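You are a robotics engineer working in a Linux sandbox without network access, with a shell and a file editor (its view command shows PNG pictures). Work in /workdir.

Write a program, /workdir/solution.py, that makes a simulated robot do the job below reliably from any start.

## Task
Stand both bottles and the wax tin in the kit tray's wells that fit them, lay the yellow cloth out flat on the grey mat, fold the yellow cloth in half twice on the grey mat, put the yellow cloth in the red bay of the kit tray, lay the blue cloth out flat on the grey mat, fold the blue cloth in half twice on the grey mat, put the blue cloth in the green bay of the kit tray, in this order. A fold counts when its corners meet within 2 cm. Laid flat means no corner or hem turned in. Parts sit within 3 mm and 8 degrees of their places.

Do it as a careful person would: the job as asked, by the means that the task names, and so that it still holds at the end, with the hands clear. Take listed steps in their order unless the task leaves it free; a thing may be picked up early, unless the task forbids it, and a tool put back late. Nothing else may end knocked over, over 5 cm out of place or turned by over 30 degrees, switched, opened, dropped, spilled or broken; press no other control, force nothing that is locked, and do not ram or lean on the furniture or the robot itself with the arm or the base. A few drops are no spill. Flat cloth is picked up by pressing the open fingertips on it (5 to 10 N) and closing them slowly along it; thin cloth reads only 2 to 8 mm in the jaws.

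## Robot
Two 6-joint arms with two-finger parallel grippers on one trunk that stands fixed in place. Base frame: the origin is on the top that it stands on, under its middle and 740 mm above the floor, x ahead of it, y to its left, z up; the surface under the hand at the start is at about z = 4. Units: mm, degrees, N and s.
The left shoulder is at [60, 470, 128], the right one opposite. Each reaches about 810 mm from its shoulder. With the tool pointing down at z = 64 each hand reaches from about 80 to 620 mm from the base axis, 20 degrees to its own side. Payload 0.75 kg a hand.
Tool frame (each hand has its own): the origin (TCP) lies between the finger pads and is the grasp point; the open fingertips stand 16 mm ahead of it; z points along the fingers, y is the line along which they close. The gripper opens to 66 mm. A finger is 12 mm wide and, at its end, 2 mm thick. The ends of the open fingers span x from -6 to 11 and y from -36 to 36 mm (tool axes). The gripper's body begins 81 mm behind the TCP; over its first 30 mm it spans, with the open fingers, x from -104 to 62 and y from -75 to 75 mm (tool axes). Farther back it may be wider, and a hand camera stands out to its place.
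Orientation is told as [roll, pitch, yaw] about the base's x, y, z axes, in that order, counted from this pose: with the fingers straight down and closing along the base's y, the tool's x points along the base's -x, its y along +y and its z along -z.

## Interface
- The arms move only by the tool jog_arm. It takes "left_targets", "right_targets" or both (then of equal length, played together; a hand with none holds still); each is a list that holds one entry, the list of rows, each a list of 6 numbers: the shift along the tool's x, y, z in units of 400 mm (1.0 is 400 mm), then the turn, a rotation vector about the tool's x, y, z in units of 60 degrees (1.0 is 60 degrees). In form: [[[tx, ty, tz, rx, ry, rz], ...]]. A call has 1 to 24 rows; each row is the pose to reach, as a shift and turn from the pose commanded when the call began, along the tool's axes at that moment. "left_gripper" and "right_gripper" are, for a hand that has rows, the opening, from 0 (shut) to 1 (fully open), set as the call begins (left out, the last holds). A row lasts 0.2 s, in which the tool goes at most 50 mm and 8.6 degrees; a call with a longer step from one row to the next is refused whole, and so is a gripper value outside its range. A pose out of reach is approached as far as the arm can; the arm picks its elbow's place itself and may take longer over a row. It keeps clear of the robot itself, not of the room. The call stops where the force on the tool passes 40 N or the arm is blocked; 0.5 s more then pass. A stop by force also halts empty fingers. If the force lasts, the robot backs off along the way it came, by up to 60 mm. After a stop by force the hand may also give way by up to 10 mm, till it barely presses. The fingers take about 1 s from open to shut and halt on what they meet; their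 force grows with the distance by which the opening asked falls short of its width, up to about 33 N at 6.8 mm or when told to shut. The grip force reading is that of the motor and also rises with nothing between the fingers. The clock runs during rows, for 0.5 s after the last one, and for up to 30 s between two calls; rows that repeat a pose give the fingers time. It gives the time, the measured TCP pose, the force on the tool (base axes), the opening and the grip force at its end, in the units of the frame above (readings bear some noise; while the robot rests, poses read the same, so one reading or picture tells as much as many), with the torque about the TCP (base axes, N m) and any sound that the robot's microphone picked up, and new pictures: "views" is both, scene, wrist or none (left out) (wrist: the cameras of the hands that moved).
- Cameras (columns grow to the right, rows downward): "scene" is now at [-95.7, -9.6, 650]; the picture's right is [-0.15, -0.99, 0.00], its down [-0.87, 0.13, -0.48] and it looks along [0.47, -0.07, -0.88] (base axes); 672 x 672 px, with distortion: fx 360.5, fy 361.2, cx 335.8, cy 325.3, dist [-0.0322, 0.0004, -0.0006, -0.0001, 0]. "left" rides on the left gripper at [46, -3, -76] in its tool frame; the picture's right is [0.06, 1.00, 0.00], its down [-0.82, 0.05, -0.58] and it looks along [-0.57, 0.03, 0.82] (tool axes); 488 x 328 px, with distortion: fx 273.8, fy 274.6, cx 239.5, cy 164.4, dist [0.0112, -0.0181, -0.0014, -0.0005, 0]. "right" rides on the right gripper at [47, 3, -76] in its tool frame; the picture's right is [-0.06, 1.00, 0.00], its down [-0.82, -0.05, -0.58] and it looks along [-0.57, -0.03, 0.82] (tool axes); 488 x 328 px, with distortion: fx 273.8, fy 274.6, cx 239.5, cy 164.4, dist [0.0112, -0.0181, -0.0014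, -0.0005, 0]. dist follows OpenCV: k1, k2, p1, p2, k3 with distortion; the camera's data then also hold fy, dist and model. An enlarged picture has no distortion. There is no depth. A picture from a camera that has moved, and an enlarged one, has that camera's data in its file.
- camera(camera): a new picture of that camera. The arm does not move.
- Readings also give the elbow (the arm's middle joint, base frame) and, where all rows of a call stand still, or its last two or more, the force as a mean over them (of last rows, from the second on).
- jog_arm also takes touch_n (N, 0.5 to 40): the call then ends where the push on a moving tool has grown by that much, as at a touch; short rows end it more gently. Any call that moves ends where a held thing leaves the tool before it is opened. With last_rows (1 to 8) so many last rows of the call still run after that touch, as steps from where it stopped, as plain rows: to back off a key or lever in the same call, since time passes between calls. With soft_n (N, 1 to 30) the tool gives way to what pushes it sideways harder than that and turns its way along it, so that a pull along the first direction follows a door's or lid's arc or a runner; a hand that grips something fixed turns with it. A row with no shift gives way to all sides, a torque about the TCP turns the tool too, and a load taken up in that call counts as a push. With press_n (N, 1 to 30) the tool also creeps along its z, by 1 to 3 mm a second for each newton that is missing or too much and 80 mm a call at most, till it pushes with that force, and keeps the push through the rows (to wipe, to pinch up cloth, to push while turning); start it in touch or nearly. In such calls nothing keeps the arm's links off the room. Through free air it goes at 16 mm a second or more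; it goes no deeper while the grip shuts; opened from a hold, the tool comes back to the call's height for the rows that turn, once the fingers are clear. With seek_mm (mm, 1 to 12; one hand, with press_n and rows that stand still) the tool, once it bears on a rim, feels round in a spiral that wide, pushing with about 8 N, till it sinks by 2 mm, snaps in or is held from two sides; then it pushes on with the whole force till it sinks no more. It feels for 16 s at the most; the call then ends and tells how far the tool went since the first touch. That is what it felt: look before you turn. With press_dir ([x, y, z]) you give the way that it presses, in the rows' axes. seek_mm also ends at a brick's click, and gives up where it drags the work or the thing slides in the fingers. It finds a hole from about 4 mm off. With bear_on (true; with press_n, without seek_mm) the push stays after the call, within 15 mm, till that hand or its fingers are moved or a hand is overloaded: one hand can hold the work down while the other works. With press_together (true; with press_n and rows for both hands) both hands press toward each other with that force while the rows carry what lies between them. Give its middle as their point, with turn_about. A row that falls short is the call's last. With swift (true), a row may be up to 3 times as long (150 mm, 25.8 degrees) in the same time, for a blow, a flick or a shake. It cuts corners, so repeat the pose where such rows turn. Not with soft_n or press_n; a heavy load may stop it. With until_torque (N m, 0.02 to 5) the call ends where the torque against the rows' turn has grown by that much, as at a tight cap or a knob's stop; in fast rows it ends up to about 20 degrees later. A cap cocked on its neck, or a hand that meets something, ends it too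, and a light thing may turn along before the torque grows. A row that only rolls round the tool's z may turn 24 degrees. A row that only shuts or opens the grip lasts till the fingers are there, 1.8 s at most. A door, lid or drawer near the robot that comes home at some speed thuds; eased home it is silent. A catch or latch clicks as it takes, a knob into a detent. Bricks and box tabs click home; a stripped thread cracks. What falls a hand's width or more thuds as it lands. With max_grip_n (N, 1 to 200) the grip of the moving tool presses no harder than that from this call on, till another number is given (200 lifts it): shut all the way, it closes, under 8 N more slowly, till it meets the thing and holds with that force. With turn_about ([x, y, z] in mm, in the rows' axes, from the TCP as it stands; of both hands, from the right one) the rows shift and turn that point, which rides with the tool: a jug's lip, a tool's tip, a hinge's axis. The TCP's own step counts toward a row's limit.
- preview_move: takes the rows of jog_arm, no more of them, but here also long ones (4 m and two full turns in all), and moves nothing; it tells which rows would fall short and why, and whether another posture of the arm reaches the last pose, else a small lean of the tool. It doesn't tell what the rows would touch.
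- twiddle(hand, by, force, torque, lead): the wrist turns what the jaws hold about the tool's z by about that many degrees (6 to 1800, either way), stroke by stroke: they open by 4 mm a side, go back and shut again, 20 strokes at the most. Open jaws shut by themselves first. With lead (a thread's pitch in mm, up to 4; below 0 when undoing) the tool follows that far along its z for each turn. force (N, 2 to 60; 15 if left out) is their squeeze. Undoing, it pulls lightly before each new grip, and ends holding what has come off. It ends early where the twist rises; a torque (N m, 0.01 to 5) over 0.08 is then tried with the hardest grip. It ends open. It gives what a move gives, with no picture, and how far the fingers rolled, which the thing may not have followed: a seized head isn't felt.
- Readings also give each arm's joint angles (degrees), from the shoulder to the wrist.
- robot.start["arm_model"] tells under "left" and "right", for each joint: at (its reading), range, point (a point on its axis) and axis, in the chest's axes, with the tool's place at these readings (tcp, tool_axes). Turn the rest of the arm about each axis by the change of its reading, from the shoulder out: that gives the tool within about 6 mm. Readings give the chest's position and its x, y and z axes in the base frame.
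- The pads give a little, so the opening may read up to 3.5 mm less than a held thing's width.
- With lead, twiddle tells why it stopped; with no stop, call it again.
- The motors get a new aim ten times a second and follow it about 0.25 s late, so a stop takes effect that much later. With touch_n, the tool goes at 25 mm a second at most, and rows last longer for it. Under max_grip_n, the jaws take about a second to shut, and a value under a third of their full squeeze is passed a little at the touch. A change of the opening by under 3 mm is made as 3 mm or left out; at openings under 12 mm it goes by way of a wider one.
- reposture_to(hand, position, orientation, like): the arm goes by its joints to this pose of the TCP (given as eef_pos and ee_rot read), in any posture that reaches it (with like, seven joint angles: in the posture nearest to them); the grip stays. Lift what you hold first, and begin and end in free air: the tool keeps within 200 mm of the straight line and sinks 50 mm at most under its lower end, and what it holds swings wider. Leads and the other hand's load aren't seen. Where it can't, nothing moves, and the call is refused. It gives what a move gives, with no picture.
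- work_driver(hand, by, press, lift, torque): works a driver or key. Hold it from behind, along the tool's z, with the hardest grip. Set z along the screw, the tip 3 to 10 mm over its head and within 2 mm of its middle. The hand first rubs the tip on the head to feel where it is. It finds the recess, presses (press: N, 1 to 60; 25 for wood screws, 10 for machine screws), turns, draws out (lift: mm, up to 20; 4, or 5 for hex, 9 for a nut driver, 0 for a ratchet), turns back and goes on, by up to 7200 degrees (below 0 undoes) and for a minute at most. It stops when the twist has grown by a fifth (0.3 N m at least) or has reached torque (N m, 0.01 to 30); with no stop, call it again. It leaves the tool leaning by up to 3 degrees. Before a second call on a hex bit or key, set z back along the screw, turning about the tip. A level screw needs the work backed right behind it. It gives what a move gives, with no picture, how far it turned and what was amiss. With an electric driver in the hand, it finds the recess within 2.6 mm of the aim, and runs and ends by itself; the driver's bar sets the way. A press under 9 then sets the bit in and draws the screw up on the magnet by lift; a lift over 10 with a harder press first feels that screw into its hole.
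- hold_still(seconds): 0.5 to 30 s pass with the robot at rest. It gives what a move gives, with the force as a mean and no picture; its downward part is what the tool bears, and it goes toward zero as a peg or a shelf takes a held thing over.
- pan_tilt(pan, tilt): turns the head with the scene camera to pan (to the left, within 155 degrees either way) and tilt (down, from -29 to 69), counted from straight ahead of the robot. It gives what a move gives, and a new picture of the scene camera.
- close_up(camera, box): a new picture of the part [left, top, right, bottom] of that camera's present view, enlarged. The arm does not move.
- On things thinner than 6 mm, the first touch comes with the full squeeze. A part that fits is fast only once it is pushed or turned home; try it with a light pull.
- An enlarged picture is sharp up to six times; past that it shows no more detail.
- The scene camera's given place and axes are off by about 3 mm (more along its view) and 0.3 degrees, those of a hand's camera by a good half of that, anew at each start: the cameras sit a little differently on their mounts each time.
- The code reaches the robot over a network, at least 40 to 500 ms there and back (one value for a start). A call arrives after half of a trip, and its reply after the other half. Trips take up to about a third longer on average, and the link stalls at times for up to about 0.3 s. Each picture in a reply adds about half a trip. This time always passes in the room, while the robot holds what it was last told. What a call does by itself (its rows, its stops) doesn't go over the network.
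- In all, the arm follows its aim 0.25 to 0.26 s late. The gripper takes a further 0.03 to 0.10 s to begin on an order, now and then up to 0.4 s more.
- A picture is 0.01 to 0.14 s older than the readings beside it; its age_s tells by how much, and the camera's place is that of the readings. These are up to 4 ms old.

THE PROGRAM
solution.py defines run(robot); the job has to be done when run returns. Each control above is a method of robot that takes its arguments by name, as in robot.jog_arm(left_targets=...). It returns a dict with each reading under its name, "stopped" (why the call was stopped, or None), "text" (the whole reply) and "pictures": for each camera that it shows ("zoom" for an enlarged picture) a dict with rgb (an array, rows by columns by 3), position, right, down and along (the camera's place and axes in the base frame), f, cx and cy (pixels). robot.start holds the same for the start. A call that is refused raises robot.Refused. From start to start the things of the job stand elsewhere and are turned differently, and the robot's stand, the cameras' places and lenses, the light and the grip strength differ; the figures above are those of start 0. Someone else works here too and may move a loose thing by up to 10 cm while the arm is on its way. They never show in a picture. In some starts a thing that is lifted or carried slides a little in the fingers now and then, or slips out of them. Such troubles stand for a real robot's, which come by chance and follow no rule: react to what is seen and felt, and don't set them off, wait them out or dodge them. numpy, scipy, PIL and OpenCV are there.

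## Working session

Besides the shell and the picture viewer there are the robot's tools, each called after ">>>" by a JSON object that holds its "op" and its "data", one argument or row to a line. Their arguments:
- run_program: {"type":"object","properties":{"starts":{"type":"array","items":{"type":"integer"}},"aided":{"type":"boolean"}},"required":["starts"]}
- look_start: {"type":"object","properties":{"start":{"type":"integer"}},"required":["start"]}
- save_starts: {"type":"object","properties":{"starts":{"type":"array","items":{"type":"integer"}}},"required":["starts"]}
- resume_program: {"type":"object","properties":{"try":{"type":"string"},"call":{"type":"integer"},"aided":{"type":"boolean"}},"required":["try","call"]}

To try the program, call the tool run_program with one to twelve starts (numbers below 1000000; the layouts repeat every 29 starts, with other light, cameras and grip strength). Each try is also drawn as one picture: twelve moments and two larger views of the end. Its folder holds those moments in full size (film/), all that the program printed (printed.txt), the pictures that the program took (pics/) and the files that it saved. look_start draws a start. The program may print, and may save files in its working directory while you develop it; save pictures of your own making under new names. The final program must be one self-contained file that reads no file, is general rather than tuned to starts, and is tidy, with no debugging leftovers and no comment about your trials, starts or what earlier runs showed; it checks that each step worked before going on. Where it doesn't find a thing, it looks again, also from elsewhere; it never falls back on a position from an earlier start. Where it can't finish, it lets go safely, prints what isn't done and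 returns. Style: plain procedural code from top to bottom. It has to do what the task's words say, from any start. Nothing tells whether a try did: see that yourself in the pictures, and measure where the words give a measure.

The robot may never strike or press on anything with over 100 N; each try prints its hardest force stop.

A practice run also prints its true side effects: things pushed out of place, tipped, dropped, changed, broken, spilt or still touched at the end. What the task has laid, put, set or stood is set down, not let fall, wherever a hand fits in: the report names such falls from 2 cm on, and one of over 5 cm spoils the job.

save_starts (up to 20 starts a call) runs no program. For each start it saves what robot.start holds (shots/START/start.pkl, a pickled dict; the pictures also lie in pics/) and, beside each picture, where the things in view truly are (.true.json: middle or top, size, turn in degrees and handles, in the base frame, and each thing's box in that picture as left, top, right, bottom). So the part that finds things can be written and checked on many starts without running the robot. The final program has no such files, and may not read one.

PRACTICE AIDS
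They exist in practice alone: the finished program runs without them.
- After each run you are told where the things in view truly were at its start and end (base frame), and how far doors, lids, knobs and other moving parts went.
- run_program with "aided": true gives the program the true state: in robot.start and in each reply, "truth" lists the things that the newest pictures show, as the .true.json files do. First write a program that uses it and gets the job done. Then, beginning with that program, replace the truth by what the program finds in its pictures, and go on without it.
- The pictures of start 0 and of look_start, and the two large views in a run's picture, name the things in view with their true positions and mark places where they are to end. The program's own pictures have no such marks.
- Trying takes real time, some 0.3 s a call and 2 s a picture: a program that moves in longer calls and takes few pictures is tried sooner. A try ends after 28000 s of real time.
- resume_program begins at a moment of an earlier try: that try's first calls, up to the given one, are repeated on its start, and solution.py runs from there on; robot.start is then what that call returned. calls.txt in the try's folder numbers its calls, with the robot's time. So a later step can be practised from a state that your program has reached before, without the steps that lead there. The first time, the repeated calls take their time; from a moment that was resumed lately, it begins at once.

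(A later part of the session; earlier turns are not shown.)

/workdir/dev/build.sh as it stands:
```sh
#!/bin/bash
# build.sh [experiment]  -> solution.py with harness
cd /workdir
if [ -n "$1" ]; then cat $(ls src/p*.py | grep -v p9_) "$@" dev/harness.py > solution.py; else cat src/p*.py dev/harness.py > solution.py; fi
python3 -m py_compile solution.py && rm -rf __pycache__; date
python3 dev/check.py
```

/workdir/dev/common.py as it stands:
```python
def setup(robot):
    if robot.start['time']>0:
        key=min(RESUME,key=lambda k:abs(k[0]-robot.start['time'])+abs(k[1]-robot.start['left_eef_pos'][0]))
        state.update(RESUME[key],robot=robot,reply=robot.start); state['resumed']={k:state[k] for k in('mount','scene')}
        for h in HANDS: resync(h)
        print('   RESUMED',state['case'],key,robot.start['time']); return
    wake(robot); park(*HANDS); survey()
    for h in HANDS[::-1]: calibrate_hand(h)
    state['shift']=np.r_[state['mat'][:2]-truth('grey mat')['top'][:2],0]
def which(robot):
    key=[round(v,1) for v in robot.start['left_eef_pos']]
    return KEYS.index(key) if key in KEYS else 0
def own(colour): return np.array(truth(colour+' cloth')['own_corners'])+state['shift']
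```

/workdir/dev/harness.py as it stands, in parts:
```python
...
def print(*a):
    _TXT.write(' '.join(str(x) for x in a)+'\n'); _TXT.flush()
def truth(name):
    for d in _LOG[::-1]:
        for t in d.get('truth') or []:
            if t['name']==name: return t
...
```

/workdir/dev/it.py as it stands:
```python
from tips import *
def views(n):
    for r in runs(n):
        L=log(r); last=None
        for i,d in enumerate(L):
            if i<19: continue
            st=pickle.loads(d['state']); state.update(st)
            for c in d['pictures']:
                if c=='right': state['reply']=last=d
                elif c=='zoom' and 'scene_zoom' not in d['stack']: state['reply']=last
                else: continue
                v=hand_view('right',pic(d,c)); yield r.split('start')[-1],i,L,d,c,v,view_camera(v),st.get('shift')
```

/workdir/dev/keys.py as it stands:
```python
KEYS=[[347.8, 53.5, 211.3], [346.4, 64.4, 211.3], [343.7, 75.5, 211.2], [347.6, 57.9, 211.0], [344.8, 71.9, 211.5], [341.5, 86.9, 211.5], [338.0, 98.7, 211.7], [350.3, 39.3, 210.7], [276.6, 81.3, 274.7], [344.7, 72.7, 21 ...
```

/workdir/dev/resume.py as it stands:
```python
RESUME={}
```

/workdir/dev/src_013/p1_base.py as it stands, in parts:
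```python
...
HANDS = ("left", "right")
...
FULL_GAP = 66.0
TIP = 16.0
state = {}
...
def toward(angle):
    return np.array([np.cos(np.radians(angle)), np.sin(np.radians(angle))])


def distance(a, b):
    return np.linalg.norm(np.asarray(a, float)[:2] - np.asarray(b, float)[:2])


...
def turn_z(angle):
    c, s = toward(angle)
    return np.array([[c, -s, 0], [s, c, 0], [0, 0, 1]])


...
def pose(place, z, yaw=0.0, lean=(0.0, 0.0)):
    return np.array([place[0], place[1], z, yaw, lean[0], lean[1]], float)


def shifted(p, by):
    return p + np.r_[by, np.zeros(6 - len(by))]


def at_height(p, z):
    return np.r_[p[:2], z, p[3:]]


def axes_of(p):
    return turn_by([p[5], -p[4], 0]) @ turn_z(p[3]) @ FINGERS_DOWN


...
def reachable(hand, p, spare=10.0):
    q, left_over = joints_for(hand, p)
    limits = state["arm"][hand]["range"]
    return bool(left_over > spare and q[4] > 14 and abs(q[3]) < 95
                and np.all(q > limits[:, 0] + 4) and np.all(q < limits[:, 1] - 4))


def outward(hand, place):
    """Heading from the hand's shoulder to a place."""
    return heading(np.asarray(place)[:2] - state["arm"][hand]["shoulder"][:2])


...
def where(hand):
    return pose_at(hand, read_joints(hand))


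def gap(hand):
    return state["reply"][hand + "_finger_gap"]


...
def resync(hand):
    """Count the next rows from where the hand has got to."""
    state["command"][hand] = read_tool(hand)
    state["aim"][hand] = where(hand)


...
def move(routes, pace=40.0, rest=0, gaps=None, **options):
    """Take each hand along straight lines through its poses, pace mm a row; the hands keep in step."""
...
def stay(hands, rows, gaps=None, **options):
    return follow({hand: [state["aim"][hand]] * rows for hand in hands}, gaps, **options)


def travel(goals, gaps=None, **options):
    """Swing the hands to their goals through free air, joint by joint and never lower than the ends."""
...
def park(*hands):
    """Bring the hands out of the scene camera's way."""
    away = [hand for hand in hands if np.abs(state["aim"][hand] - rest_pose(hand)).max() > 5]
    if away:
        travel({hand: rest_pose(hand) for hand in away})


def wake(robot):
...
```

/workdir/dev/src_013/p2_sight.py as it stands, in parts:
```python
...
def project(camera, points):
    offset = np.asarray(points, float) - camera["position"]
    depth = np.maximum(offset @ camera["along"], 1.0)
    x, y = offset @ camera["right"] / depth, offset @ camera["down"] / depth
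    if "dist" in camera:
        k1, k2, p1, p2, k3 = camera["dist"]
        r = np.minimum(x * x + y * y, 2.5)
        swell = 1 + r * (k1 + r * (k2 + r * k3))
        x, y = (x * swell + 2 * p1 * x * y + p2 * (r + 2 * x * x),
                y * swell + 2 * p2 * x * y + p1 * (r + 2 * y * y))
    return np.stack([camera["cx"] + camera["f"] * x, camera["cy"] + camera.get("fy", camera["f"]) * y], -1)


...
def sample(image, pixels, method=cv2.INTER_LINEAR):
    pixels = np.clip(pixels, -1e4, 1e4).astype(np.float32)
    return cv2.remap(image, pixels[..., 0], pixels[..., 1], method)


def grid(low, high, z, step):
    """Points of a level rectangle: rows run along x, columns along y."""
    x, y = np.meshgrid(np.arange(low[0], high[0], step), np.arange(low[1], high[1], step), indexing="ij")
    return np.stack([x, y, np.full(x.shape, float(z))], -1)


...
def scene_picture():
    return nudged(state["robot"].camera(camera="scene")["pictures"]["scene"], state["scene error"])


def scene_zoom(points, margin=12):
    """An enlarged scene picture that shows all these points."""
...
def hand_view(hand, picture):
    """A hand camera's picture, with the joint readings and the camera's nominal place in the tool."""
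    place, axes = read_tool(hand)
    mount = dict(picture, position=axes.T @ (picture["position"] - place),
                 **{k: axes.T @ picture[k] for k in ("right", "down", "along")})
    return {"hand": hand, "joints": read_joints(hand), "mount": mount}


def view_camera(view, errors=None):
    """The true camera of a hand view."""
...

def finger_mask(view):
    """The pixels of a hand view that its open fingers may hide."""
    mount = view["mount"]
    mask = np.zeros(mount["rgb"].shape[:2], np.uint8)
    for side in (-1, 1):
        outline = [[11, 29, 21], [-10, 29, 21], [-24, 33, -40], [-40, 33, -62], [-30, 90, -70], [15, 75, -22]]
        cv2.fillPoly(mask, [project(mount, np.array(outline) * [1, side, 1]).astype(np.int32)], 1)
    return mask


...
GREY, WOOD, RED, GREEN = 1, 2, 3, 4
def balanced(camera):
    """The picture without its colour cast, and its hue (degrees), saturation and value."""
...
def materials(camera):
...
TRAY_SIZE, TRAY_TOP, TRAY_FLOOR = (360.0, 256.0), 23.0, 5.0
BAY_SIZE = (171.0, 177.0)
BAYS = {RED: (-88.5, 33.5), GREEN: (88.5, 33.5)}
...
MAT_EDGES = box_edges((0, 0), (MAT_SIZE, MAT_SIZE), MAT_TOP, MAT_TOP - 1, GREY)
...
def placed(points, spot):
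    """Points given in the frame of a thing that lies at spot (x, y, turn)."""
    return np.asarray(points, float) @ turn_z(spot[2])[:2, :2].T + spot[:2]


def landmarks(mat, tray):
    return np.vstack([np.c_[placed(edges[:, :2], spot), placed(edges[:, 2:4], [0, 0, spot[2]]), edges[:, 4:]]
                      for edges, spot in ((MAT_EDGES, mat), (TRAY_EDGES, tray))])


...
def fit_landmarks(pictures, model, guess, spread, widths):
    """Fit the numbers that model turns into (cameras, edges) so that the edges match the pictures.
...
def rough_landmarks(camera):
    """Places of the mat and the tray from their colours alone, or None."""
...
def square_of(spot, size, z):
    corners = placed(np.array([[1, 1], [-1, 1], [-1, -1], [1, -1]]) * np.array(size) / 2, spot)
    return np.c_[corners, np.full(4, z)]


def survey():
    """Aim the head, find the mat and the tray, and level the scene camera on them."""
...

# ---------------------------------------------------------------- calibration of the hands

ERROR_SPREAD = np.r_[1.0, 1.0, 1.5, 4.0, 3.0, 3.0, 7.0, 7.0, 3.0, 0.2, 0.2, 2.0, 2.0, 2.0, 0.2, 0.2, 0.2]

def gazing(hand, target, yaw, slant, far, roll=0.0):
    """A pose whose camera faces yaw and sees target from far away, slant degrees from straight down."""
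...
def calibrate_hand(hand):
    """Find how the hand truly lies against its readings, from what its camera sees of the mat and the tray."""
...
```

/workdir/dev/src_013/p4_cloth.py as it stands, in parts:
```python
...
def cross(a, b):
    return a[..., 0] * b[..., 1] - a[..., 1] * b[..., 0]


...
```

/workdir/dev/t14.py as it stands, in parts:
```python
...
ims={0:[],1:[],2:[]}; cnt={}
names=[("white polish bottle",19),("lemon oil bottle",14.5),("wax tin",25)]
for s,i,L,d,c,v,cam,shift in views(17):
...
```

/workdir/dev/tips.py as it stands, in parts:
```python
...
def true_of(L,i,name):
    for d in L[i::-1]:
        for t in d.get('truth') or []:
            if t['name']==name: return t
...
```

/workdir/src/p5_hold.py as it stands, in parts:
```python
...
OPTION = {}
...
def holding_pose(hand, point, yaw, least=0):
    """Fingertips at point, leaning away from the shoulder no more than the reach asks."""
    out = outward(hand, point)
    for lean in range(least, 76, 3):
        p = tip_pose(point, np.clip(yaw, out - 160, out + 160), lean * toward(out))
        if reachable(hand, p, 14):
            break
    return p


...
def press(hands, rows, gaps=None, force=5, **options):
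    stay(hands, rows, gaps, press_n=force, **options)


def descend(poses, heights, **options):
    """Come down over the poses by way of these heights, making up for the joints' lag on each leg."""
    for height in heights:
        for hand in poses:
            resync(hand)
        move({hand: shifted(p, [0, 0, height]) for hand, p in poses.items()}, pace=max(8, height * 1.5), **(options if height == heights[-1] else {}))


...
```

```bash
cd /workdir; cat > src/p3_items.py <<'E'


# ---------------------------------------------------------------- seeing the bottles and the tin

# Colours are shares of their strongest channel. A ring is an edge round an item: its height, its radius, the way
# across it (outwards, upwards) and the colours before and after. The band is a height and colour of the side wall.
PLAIN, BLACK, TEAL = np.array([[1, 1, 1], [0.75, 0.75, 0.75], [0.4, 0.9, 1]])
LEMON, ORANGE, BRASS = np.array([[1, 0.95, 0.4], [1, 0.7, 0.2], [1, 0.85, 0.55]])
ITEMS = {
    "white polish bottle": {
        "radius": 19.0, "height": 110.0, "grip": 60.0, "well": (110, -89), "band": (48, TEAL),
        "rings": [(25.5, 19, (0, 1), PLAIN, TEAL), (70.5, 19, (0, 1), TEAL, PLAIN), (91, 10.2, (-1, 1), PLAIN, BLACK)]},
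    "lemon oil bottle": {
        "radius": 14.5, "height": 85.0, "grip": 48.0, "well": (0, -89), "band": (36, LEMON),
        "rings": [(18, 14.5, (0, 1), ORANGE, LEMON), (54.5, 14.5, (0, 1), LEMON, ORANGE), (70.5, 10.5, (-1, 1), ORANGE, PLAIN)]},
    "wax tin": {
        "radius": 25.0, "height": 34.0, "grip": 36.0, "well": (-110, -89), "band": None,
        "rings": [(34, 22, (1, 0), PLAIN, BRASS)]},
}
UP = np.array([0.0, 0.0, 1.0])
SURE = 0.3


def likeness(camera, item, feet, axes, coarse):
    """How well the picture matches the item at each of feet along each of axes, give or take coarse mm; 1 at best."""
    if "tint" not in camera:
        image = balanced(camera)[0]
        camera["tint"] = image / (image.max(2, keepdims=True) + 12)
    half = np.array(camera["tint"].shape[1::-1]) / 2
    feet, axes = (np.array(rows)[:, None] for rows in np.broadcast_arrays(np.atleast_2d(feet), np.atleast_2d(axes)))
    side = np.cross(axes, camera["position"] - feet)
    aside = np.linalg.norm(side, axis=2, keepdims=True) + 1e-6
    side, front = side / aside, np.cross(side, axes) / aside

    def spokes(angles):
        return np.cos(angles) * front + np.sin(angles) * side

    def contrast(points, across, before, after):
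        pixels = project(camera, points)
        reach = 1.2 + 0.5 * coarse * camera["f"] / np.linalg.norm(points - camera["position"], axis=2, keepdims=True)
        step = project(camera, points + across) - pixels
        step *= reach / (np.linalg.norm(step, axis=2, keepdims=True) + 1e-9)
        change = (sample(camera["tint"], pixels + step) - sample(camera["tint"], pixels - step)) @ (after - before)
        shown = (np.abs(pixels - half) < half - reach - 1).all(2)
        return np.tanh(2 * shown * change / np.sum((after - before) ** 2)).mean(1)

    scores = []
    for z, radius, (out, up), before, after in item["rings"]:
        arc = 0.85 * np.arccos(np.minimum(radius / aside, 1)) if up else np.full(aside.shape, 3.0)
        ring = spokes(arc * np.linspace(-1, 1, 17)[:, None])
        scores.append(contrast(feet + z * axes + radius * ring, out * ring + up * axes, before, after) * (arc[:, 0, 0] > 0.4))
    if item["band"]:
        z, colour = item["band"]
        flanks = spokes(np.arccos(np.minimum(item["radius"] / aside, 1)) * np.repeat([-1, 1], 4)[:, None])
        heights = z + np.tile([-13, -5, 5, 13], 2)[:, None]
        scores.append(contrast(feet + heights * axes + item["radius"] * flanks, flanks, colour, PLAIN))
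    return np.mean(scores, 0)


def best_of(score, guess, spans, steps):
    """The numbers within spans of the guess that score best, found on ever finer grids; and their score."""
    spans, steps = np.array(spans, float), np.array(steps, float)
    for _ in range(4):
        ranges = [np.arange(-span, span + step / 2, step) for span, step in zip(spans, steps)]
        options = guess + np.stack(np.meshgrid(*ranges), -1).reshape(-1, len(ranges))
        scores = np.concatenate([score(options[first:first + 8000], steps[0]) for first in range(0, len(options), 8000)])
        guess, spans, steps = options[scores.argmax()], 1.5 * steps, steps / 2
    return guess, scores.max()


def in_tray(places):
    """Places in the tray's own frame."""
    return (np.asarray(places)[..., :2] - state["tray"][:2]) @ turn_z(state["tray"][2])[:2, :2]


def off_tray(places):
    """How far places lie outside the tray; below 0 inside it."""
    return (np.abs(in_tray(places)) - np.array(TRAY_SIZE) / 2).max(-1)


def footing(item, places):
    """Where the item's foot is if it stands at places: on the table, on the tray's top, or down in its well or a bay."""
    local = in_tray(places)
    sunk = (np.linalg.norm(local - item["well"], axis=-1) < 6) | (local[..., 1] > BAYS[RED][1] - BAY_SIZE[1] / 2)
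    return np.insert(places, 2, np.where(off_tray(places) > 0, 0, np.where(sunk, TRAY_FLOOR, TRAY_TOP)), -1)


def standing_at(camera, item, near, within):
    """Where the item's foot is, if it stands within a rectangle round near, and how sure that is."""
    place, sure = best_of(lambda places, coarse: likeness(camera, item, footing(item, places), UP, coarse),
                          np.array(near[:2], float), np.ones(2) * within, (2.5, 2.5))
    return footing(item, place), sure


def in_hand(item):
    """The held item's foot in the right tool's axes, its tilt about the jaws' line, and how sure that is."""
    camera, p = wrist_camera("right"), where("right")
    tool = axes_of(p)

    def lie(numbers):
        tilt = np.radians(numbers[:, 3])
        axes = np.c_[np.sin(tilt), 0 * tilt, -np.cos(tilt)]
        return numbers[:, :3] - item["grip"] * axes, axes

    def score(numbers, coarse):
        feet, axes = lie(numbers)
        return likeness(camera, item, p[:3] + feet @ tool.T, axes @ tool.T, coarse) - np.abs(numbers) @ [0.002, 0.004, 0.002, 0.005]

    numbers, sure = best_of(score, np.array([0.0, 0.0, 8.0, 0.0]), (7.5, 1.5, 16, 12), (1.5, 1.5, 2, 3))
    return lie(numbers[None])[0][0], numbers[3], sure


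def item_views():
    """Pictures of the table beside the tray: one from the head, then from the right hand at one place after another."""
    park("right")
    yield scene_zoom(np.array([[40, -720, 0], [40, -420, 0], [700, -720, 110], [700, -330, 110]]))
    for swing in (0, 35, -35):
        for target in ([120, -640, 30], [270, -590, 30], [440, -580, 30], [620, -470, 30]):
            views = [gazing("right", target, outward("right", target) + swing, slant, far)
                     for slant in (35, 25, 15, 5) for far in (380, 320)]
            for p in [p for p in views if p[2] > 170 and reachable("right", p, 15)][:1]:
                travel({"right": p}, {"right": FULL_GAP})
                stay(["right"], 1, views="wrist")
                yield wrist_camera("right")


def find_items(names):
    """The feet of those of the named items that can be found."""
    found = dict.fromkeys(names, (None, SURE))
    for camera in item_views():
        for name in names:
            if found[name][1] < 1.3 * SURE:
                found[name] = max(found[name], standing_at(camera, ITEMS[name], (380, -510), (350, 210)), key=lambda seen: seen[1])
        if all(sure >= 1.3 * SURE for _, sure in found.values()):
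            break
    return {name: foot for name, (foot, _) in found.items() if foot is not None}


# ---------------------------------------------------------------- standing them in their wells

def well_of(item):
    return placed(item["well"], state["tray"])


def grasp_yaw(item, foot, others):
    """The yaw that leaves the open fingers room beside the other items and the tray."""
    def crowding(yaw):
        fingers = foot[:2] + np.outer([-50, -36, 36, 50], toward(yaw + 90))
        tight = [ITEMS[name]["radius"] + 20 - np.linalg.norm(fingers - place[:2], axis=1).min() for name, place in others.items()]
        low = foot[2] + item["grip"] - TIP < TRAY_TOP + 6 and foot[2] == 0
        return max(tight + [0]) + low * max(14 - off_tray(fingers[1:3]).min(), 0) + abs(yaw - outward("right", foot)) / 30

    return min(outward("right", foot) + np.arange(-90, 91, 15), key=crowding)


def take_item(item, foot, others):
    """Come down on the item, looking at each stage whether it is still there, and grip it."""
    for _ in range(4):
        yaw, top = grasp_yaw(item, foot, others), item["height"] + TIP
        travel({"right": pose(foot, max(foot[2] + top + 50, 160), yaw)}, {"right": FULL_GAP})
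        for height, within in ((top + 28, 12), (top + 8, 5), (item["grip"] + 12, 5), (item["grip"], 4)):
            resync("right")
            stopped = move({"right": pose(foot, foot[2] + height, yaw)}, pace=20, rest=1, views="wrist")
            last, (foot, sure) = foot, standing_at(wrist_camera("right"), item, foot, 110)
            if stopped or sure < SURE or distance(last, foot) > within:
                break
        else:
            stay(["right"], 1, {"right": 0})
            if abs(gap("right") - 2 * item["radius"] + 1.5) < 4:
                return True
            stay(["right"], 1, {"right": FULL_GAP})
        clear_of_items()
        if sure < SURE:
            break
    return False


def clear_of_items():
    resync("right")
    move({"right": at_height(state["aim"]["right"], max(state["aim"]["right"][2], 165))}, pace=25)


def way_round(start, end, others):
    """A place by way of which an item gets past the others and the arm's own base, or None."""
    ways = grid((120, -700), (700, -260), 0, 20).reshape(-1, 3)[:, :2]
    share = np.linspace(0, 1, 25)[:, None, None]
    points = np.vstack([start + share * (ways - start), ways + share * (end - ways)])
    obstacles = [(place[:2], ITEMS[name]["radius"] + 52) for name, place in others.items()]
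    tight = np.max([min(room, distance(start, place), distance(end, place)) - np.linalg.norm(points - place, axis=2).min(0)
                    for place, room in obstacles + [(state["arm"]["right"]["shoulder"][:2], 150)]], 0).clip(0)
    far = np.linalg.norm(ways - state["arm"]["right"]["shoulder"][:2], axis=1) > 590
    best = np.argmin(np.linalg.norm(ways - start, axis=1) + np.linalg.norm(ways - end, axis=1) + 40 * tight + 1000 * far)
    return ways[best] if tight[best] < 6 else None


def carry_item(item, others):
    """Bring the held item over its well, low down if there is a way round the others."""
    start, well = where("right"), well_of(item)
    by_way_of = way_round(start[:2], well, others)
    z = item["grip"] + (135 if by_way_of is None else 52)
    by_way_of = well if by_way_of is None else by_way_of
    for _ in range(2):
        resync("right")
        move({"right": at_height(start, z)}, pace=20)
    resync("right")
    move({"right": [pose(by_way_of, z, start[3]), pose(well, z, outward("right", well))]}, pace=25, views="wrist")
    return gap("right") > item["radius"]


def insert_item(item):
    """Lower the held item into its well; where it comes to rest on the rim, lift it and aim anew."""
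    for nudge in ((0, 0), (0, 0), (2.5, 0), (-2.5, 0), (0, 2.5), (0, -2.5)):
        foot, tilt, sure = in_hand(item)
        if gap("right") < item["radius"] or sure < SURE / 2:
            return False
        yaw = outward("right", well_of(item))
        rim = pose(well_of(item) + nudge, TRAY_TOP, yaw, -tilt * toward(yaw))
        rim = shifted(rim, -axes_of(rim) @ (foot * [1, 0, 1]))
        descend({"right": rim}, (18, 10, 4))
        print("   OVER", foot, tilt, round(sure, 2), where("right") - rim)
        resync("right")
        move({"right": shifted(rim, [0, 0, -8])}, pace=4, views=OPTION.get("views"))
        if where("right")[2] < rim[2] - 4:
            press(["right"], 7)
            return True
        resync("right")
        move({"right": shifted(rim, [0, 0, 34])}, pace=15, views="wrist")
        locate_tray()
    return False


def stand_item(name, standing):
    """Put one item in its well. standing holds the feet of the items, and is kept up to date."""
    item, others = ITEMS[name], {other: foot for other, foot in standing.items() if other != name}
    locate_tray()
    if not take_item(item, standing.pop(name), others):
        return
    if carry_item(item, others) and insert_item(item):
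        standing[name] = np.r_[well_of(item), TRAY_FLOOR]
    elif gap("right") > item["radius"]:
        spot = well_of(item) - 85 * toward(state["tray"][2] + 90)
        move({"right": [shifted(state["aim"]["right"], np.r_[spot - well_of(item), 0]), pose(spot, item["grip"] + 22, outward("right", spot))]}, pace=20)
        press(["right"], 10)
    stay(["right"], 2, {"right": min(2 * item["radius"] + 16, FULL_GAP)})
    clear_of_items()


def in_wells():
    """The items that are seen standing in their wells."""
    park(*HANDS)
    locate_tray()
    wells = np.array([well_of(item) for item in ITEMS.values()])
    middle, seen = np.r_[wells.mean(0), 50], set()
    for yaw in (55, 20):
        views = [gazing("right", middle, yaw, slant, far) for slant in (30, 20, 10) for far in (340, 300)]
        for p in [p for p in views if p[2] > 170 and reachable("right", p, 15)][:1]:
            travel({"right": p}, {"right": FULL_GAP})
            stay(["right"], 1, views="wrist")
            for name, well in zip(ITEMS, wells):
                foot, sure = standing_at(wrist_camera("right"), ITEMS[name], well, 20)
                print("   INWELL", name, (foot[:2] - well).round(1), foot[2], round(sure, 2))
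                if sure > SURE and distance(foot, well) < 4.5:
                    seen.add(name)
        if len(seen) == len(ITEMS):
            break
    return seen


def stand_items():
    """Stand the bottles and the tin in their wells, the tallest first. Returns those that are not in."""
    done = set()
    for _ in range(4):
        standing = {name: np.r_[well_of(ITEMS[name]), TRAY_FLOOR] for name in done}
        standing.update(find_items([name for name in ITEMS if name not in done]))
        for name in [name for name in ITEMS if name in standing and name not in done]:
            stand_item(name, standing)
            if name not in standing:
                break
        done = in_wells()
        if len(done) == len(ITEMS):
            break
    return [name for name in ITEMS if name not in done]
E
python3 - <<'E'
s=open('/workdir/src/p2_sight.py').read()
s=s.replace('''def finger_mask(view):''','''def wrist_camera(hand):
    """The true camera of the hand's picture in the last reply."""
    return view_camera(hand_view(hand, state["reply"]["pictures"][hand]))


def finger_mask(view):''')
s=s.replace('''

# ---------------------------------------------------------------- calibration of the hands''','''

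def locate_tray():
    """The tray is loose: see where it lies now."""
    guess = state["tray"]
    for _ in range(2):
        camera = scene_zoom(square_of(guess, TRAY_SIZE, 0))
        numbers, agreeing = fit_landmarks(
            [(*materials(camera), None)], lambda x: ([camera], landmarks(state["mat"], x)[len(MAT_EDGES):]),
            guess, [30, 30, 10], (30, 12, 6, 3))
        print("   TRAY", numbers - state["tray"], agreeing)
        if agreeing > 90:
            state["tray"] = numbers
            return
        rough = rough_landmarks(scene_picture())
        guess = guess if rough is None else rough[1]


# ---------------------------------------------------------------- calibration of the hands''')
open('/workdir/src/p2_sight.py','w').write(s)
E
cat > dev/t15.py <<'E'
from it import *
import time
names=list(ITEMS); E={n:[] for n in names}; S={n:[] for n in names}
for s,i,L,d,c,v,cam,shift in views(17):
    if c!='right' or s in ('1','14','28'): continue
    p=where('right'); state['reply']=dict(d,pictures={'right':pic(d,c)})
    for name in names:
        t=true_of(L,i,name); q=np.array(t['centre'])+shift; foot=t['foot_top_z'][0]; it=ITEMS[name]
        if distance(q,p)<8 and 10<d['right_finger_gap']<2*it['radius'] and foot>20:
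            f,a,sure=in_hand(it); w=p[:3]+axes_of(p)@f; ax=axes_of(p)@[np.sin(np.radians(a)),0,-np.cos(np.radians(a))]
            E[name].append(np.r_[axes_of(p).T@(w+ax*it['height']/2-q),a,sure])
        elif foot==0 and distance(q,p)<12 and d['right_finger_gap']>60:
            at,sure=standing_at(cam,it,q[:2],40); S[name].append(np.r_[at[:2]-q[:2],sure])
for n in names:
    for X in (E,S): a=np.array(X[n]); print(n[:5],len(a),'mean',a.mean(0),'sd',a.std(0),'min',a.min(0),'max',a.max(0))
E
time python3 dev/t15.py
```

```text
white 18 mean [ 0.12  0.48 -0.03  0.38  0.55] sd [0.73 0.56 0.67 0.38 0.03] min [-0.88 -0.57 -1.33 -0.38  0.47] max [1.76 1.42 1.12 1.12 0.59]
white 18 mean [-0.3   0.59  0.51] sd [0.58 0.46 0.15] min [-1.25 -0.31  0.26] max [0.62 1.56 0.69]
lemon 19 mean [-0.77  0.21  1.91 -0.28  0.58] sd [0.57 0.51 1.92 0.48 0.04] min [-1.81 -0.85 -5.1  -1.12  0.49] max [0.55 1.58 4.17 1.12 0.64]
lemon 19 mean [0.05 0.62 0.65] sd [0.52 0.72 0.08] min [-0.62 -0.31  0.43] max [0.94 2.5  0.73]
wax t 16 mean [ 0.15  0.32 -1.51 -0.63  0.77] sd [0.68 0.6  2.52 1.28 0.05] min [ -1.59  -0.59 -11.12  -2.25   0.62] max [1.05 1.7  0.19 3.75 0.82]
wax t 16 mean [ 0.72 -0.25  0.72] sd [0.74 0.76 0.08] min [-0.94 -1.25  0.49] max [1.88 0.94 0.82]
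real	0m22.465s
user	0m20.510s
sys	0m1.992s
```

```bash
cd /workdir; python3 - <<'E'
s=open('/workdir/src/p3_items.py').read()
s=s.replace('''        for height, within in ((top + 28, 12), (top + 8, 5), (item["grip"] + 12, 5), (item["grip"], 4)):
            resync("right")
            stopped = move({"right": pose(foot, foot[2] + height, yaw)}, pace=20, rest=1, views="wrist")''','''        for back, height, within in ((25, top + 28, 12), (0, top + 10, 6), (0, item["grip"] + 12, 5), (0, item["grip"], 4)):
            resync("right")
            stopped = move({"right": pose(foot[:2] - back * toward(yaw), foot[2] + height, yaw)}, pace=20, rest=1, views="wrist")''')
s=s.replace("if stopped or sure < SURE or distance(last, foot) > within:","if stopped or sure < SURE / 2 or distance(last, foot) > within:")
s=s.replace('''            last, (foot, sure) = foot, standing_at(wrist_camera("right"), item, foot, 110)
''','''            last, (foot, sure) = foot, standing_at(wrist_camera("right"), item, foot, 110)
            print("   STAGE", height, foot - last, round(sure, 2))
''')
s=s.replace('''    return {name: foot for name, (foot, _) in found.items() if foot is not None}''','''    print("   FOUND", [(name[:5], foot, round(sure, 2)) for name, (foot, sure) in found.items()])
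    return {name: foot for name, (foot, _) in found.items() if foot is not None}''')
open('/workdir/src/p3_items.py','w').write(s)
E
cat > dev/e11.py <<'E'
def run(robot):
    wake(robot); park(*HANDS); survey(); calibrate_hand('right'); OPTION.update(views='wrist')
    state['shift']=np.r_[state['tray'][:2]-truth('kit tray')['centre'][:2],0]
    print('   RESULT',stand_items(),[(truth(n)['foot_top_z'],truth(n)['tilt']) for n in ITEMS])
    park('right')
E
dev/build.sh dev/keys.py dev/resume.py dev/common.py dev/e11.py
```

```text
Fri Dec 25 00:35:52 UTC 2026
undefined: set()
```

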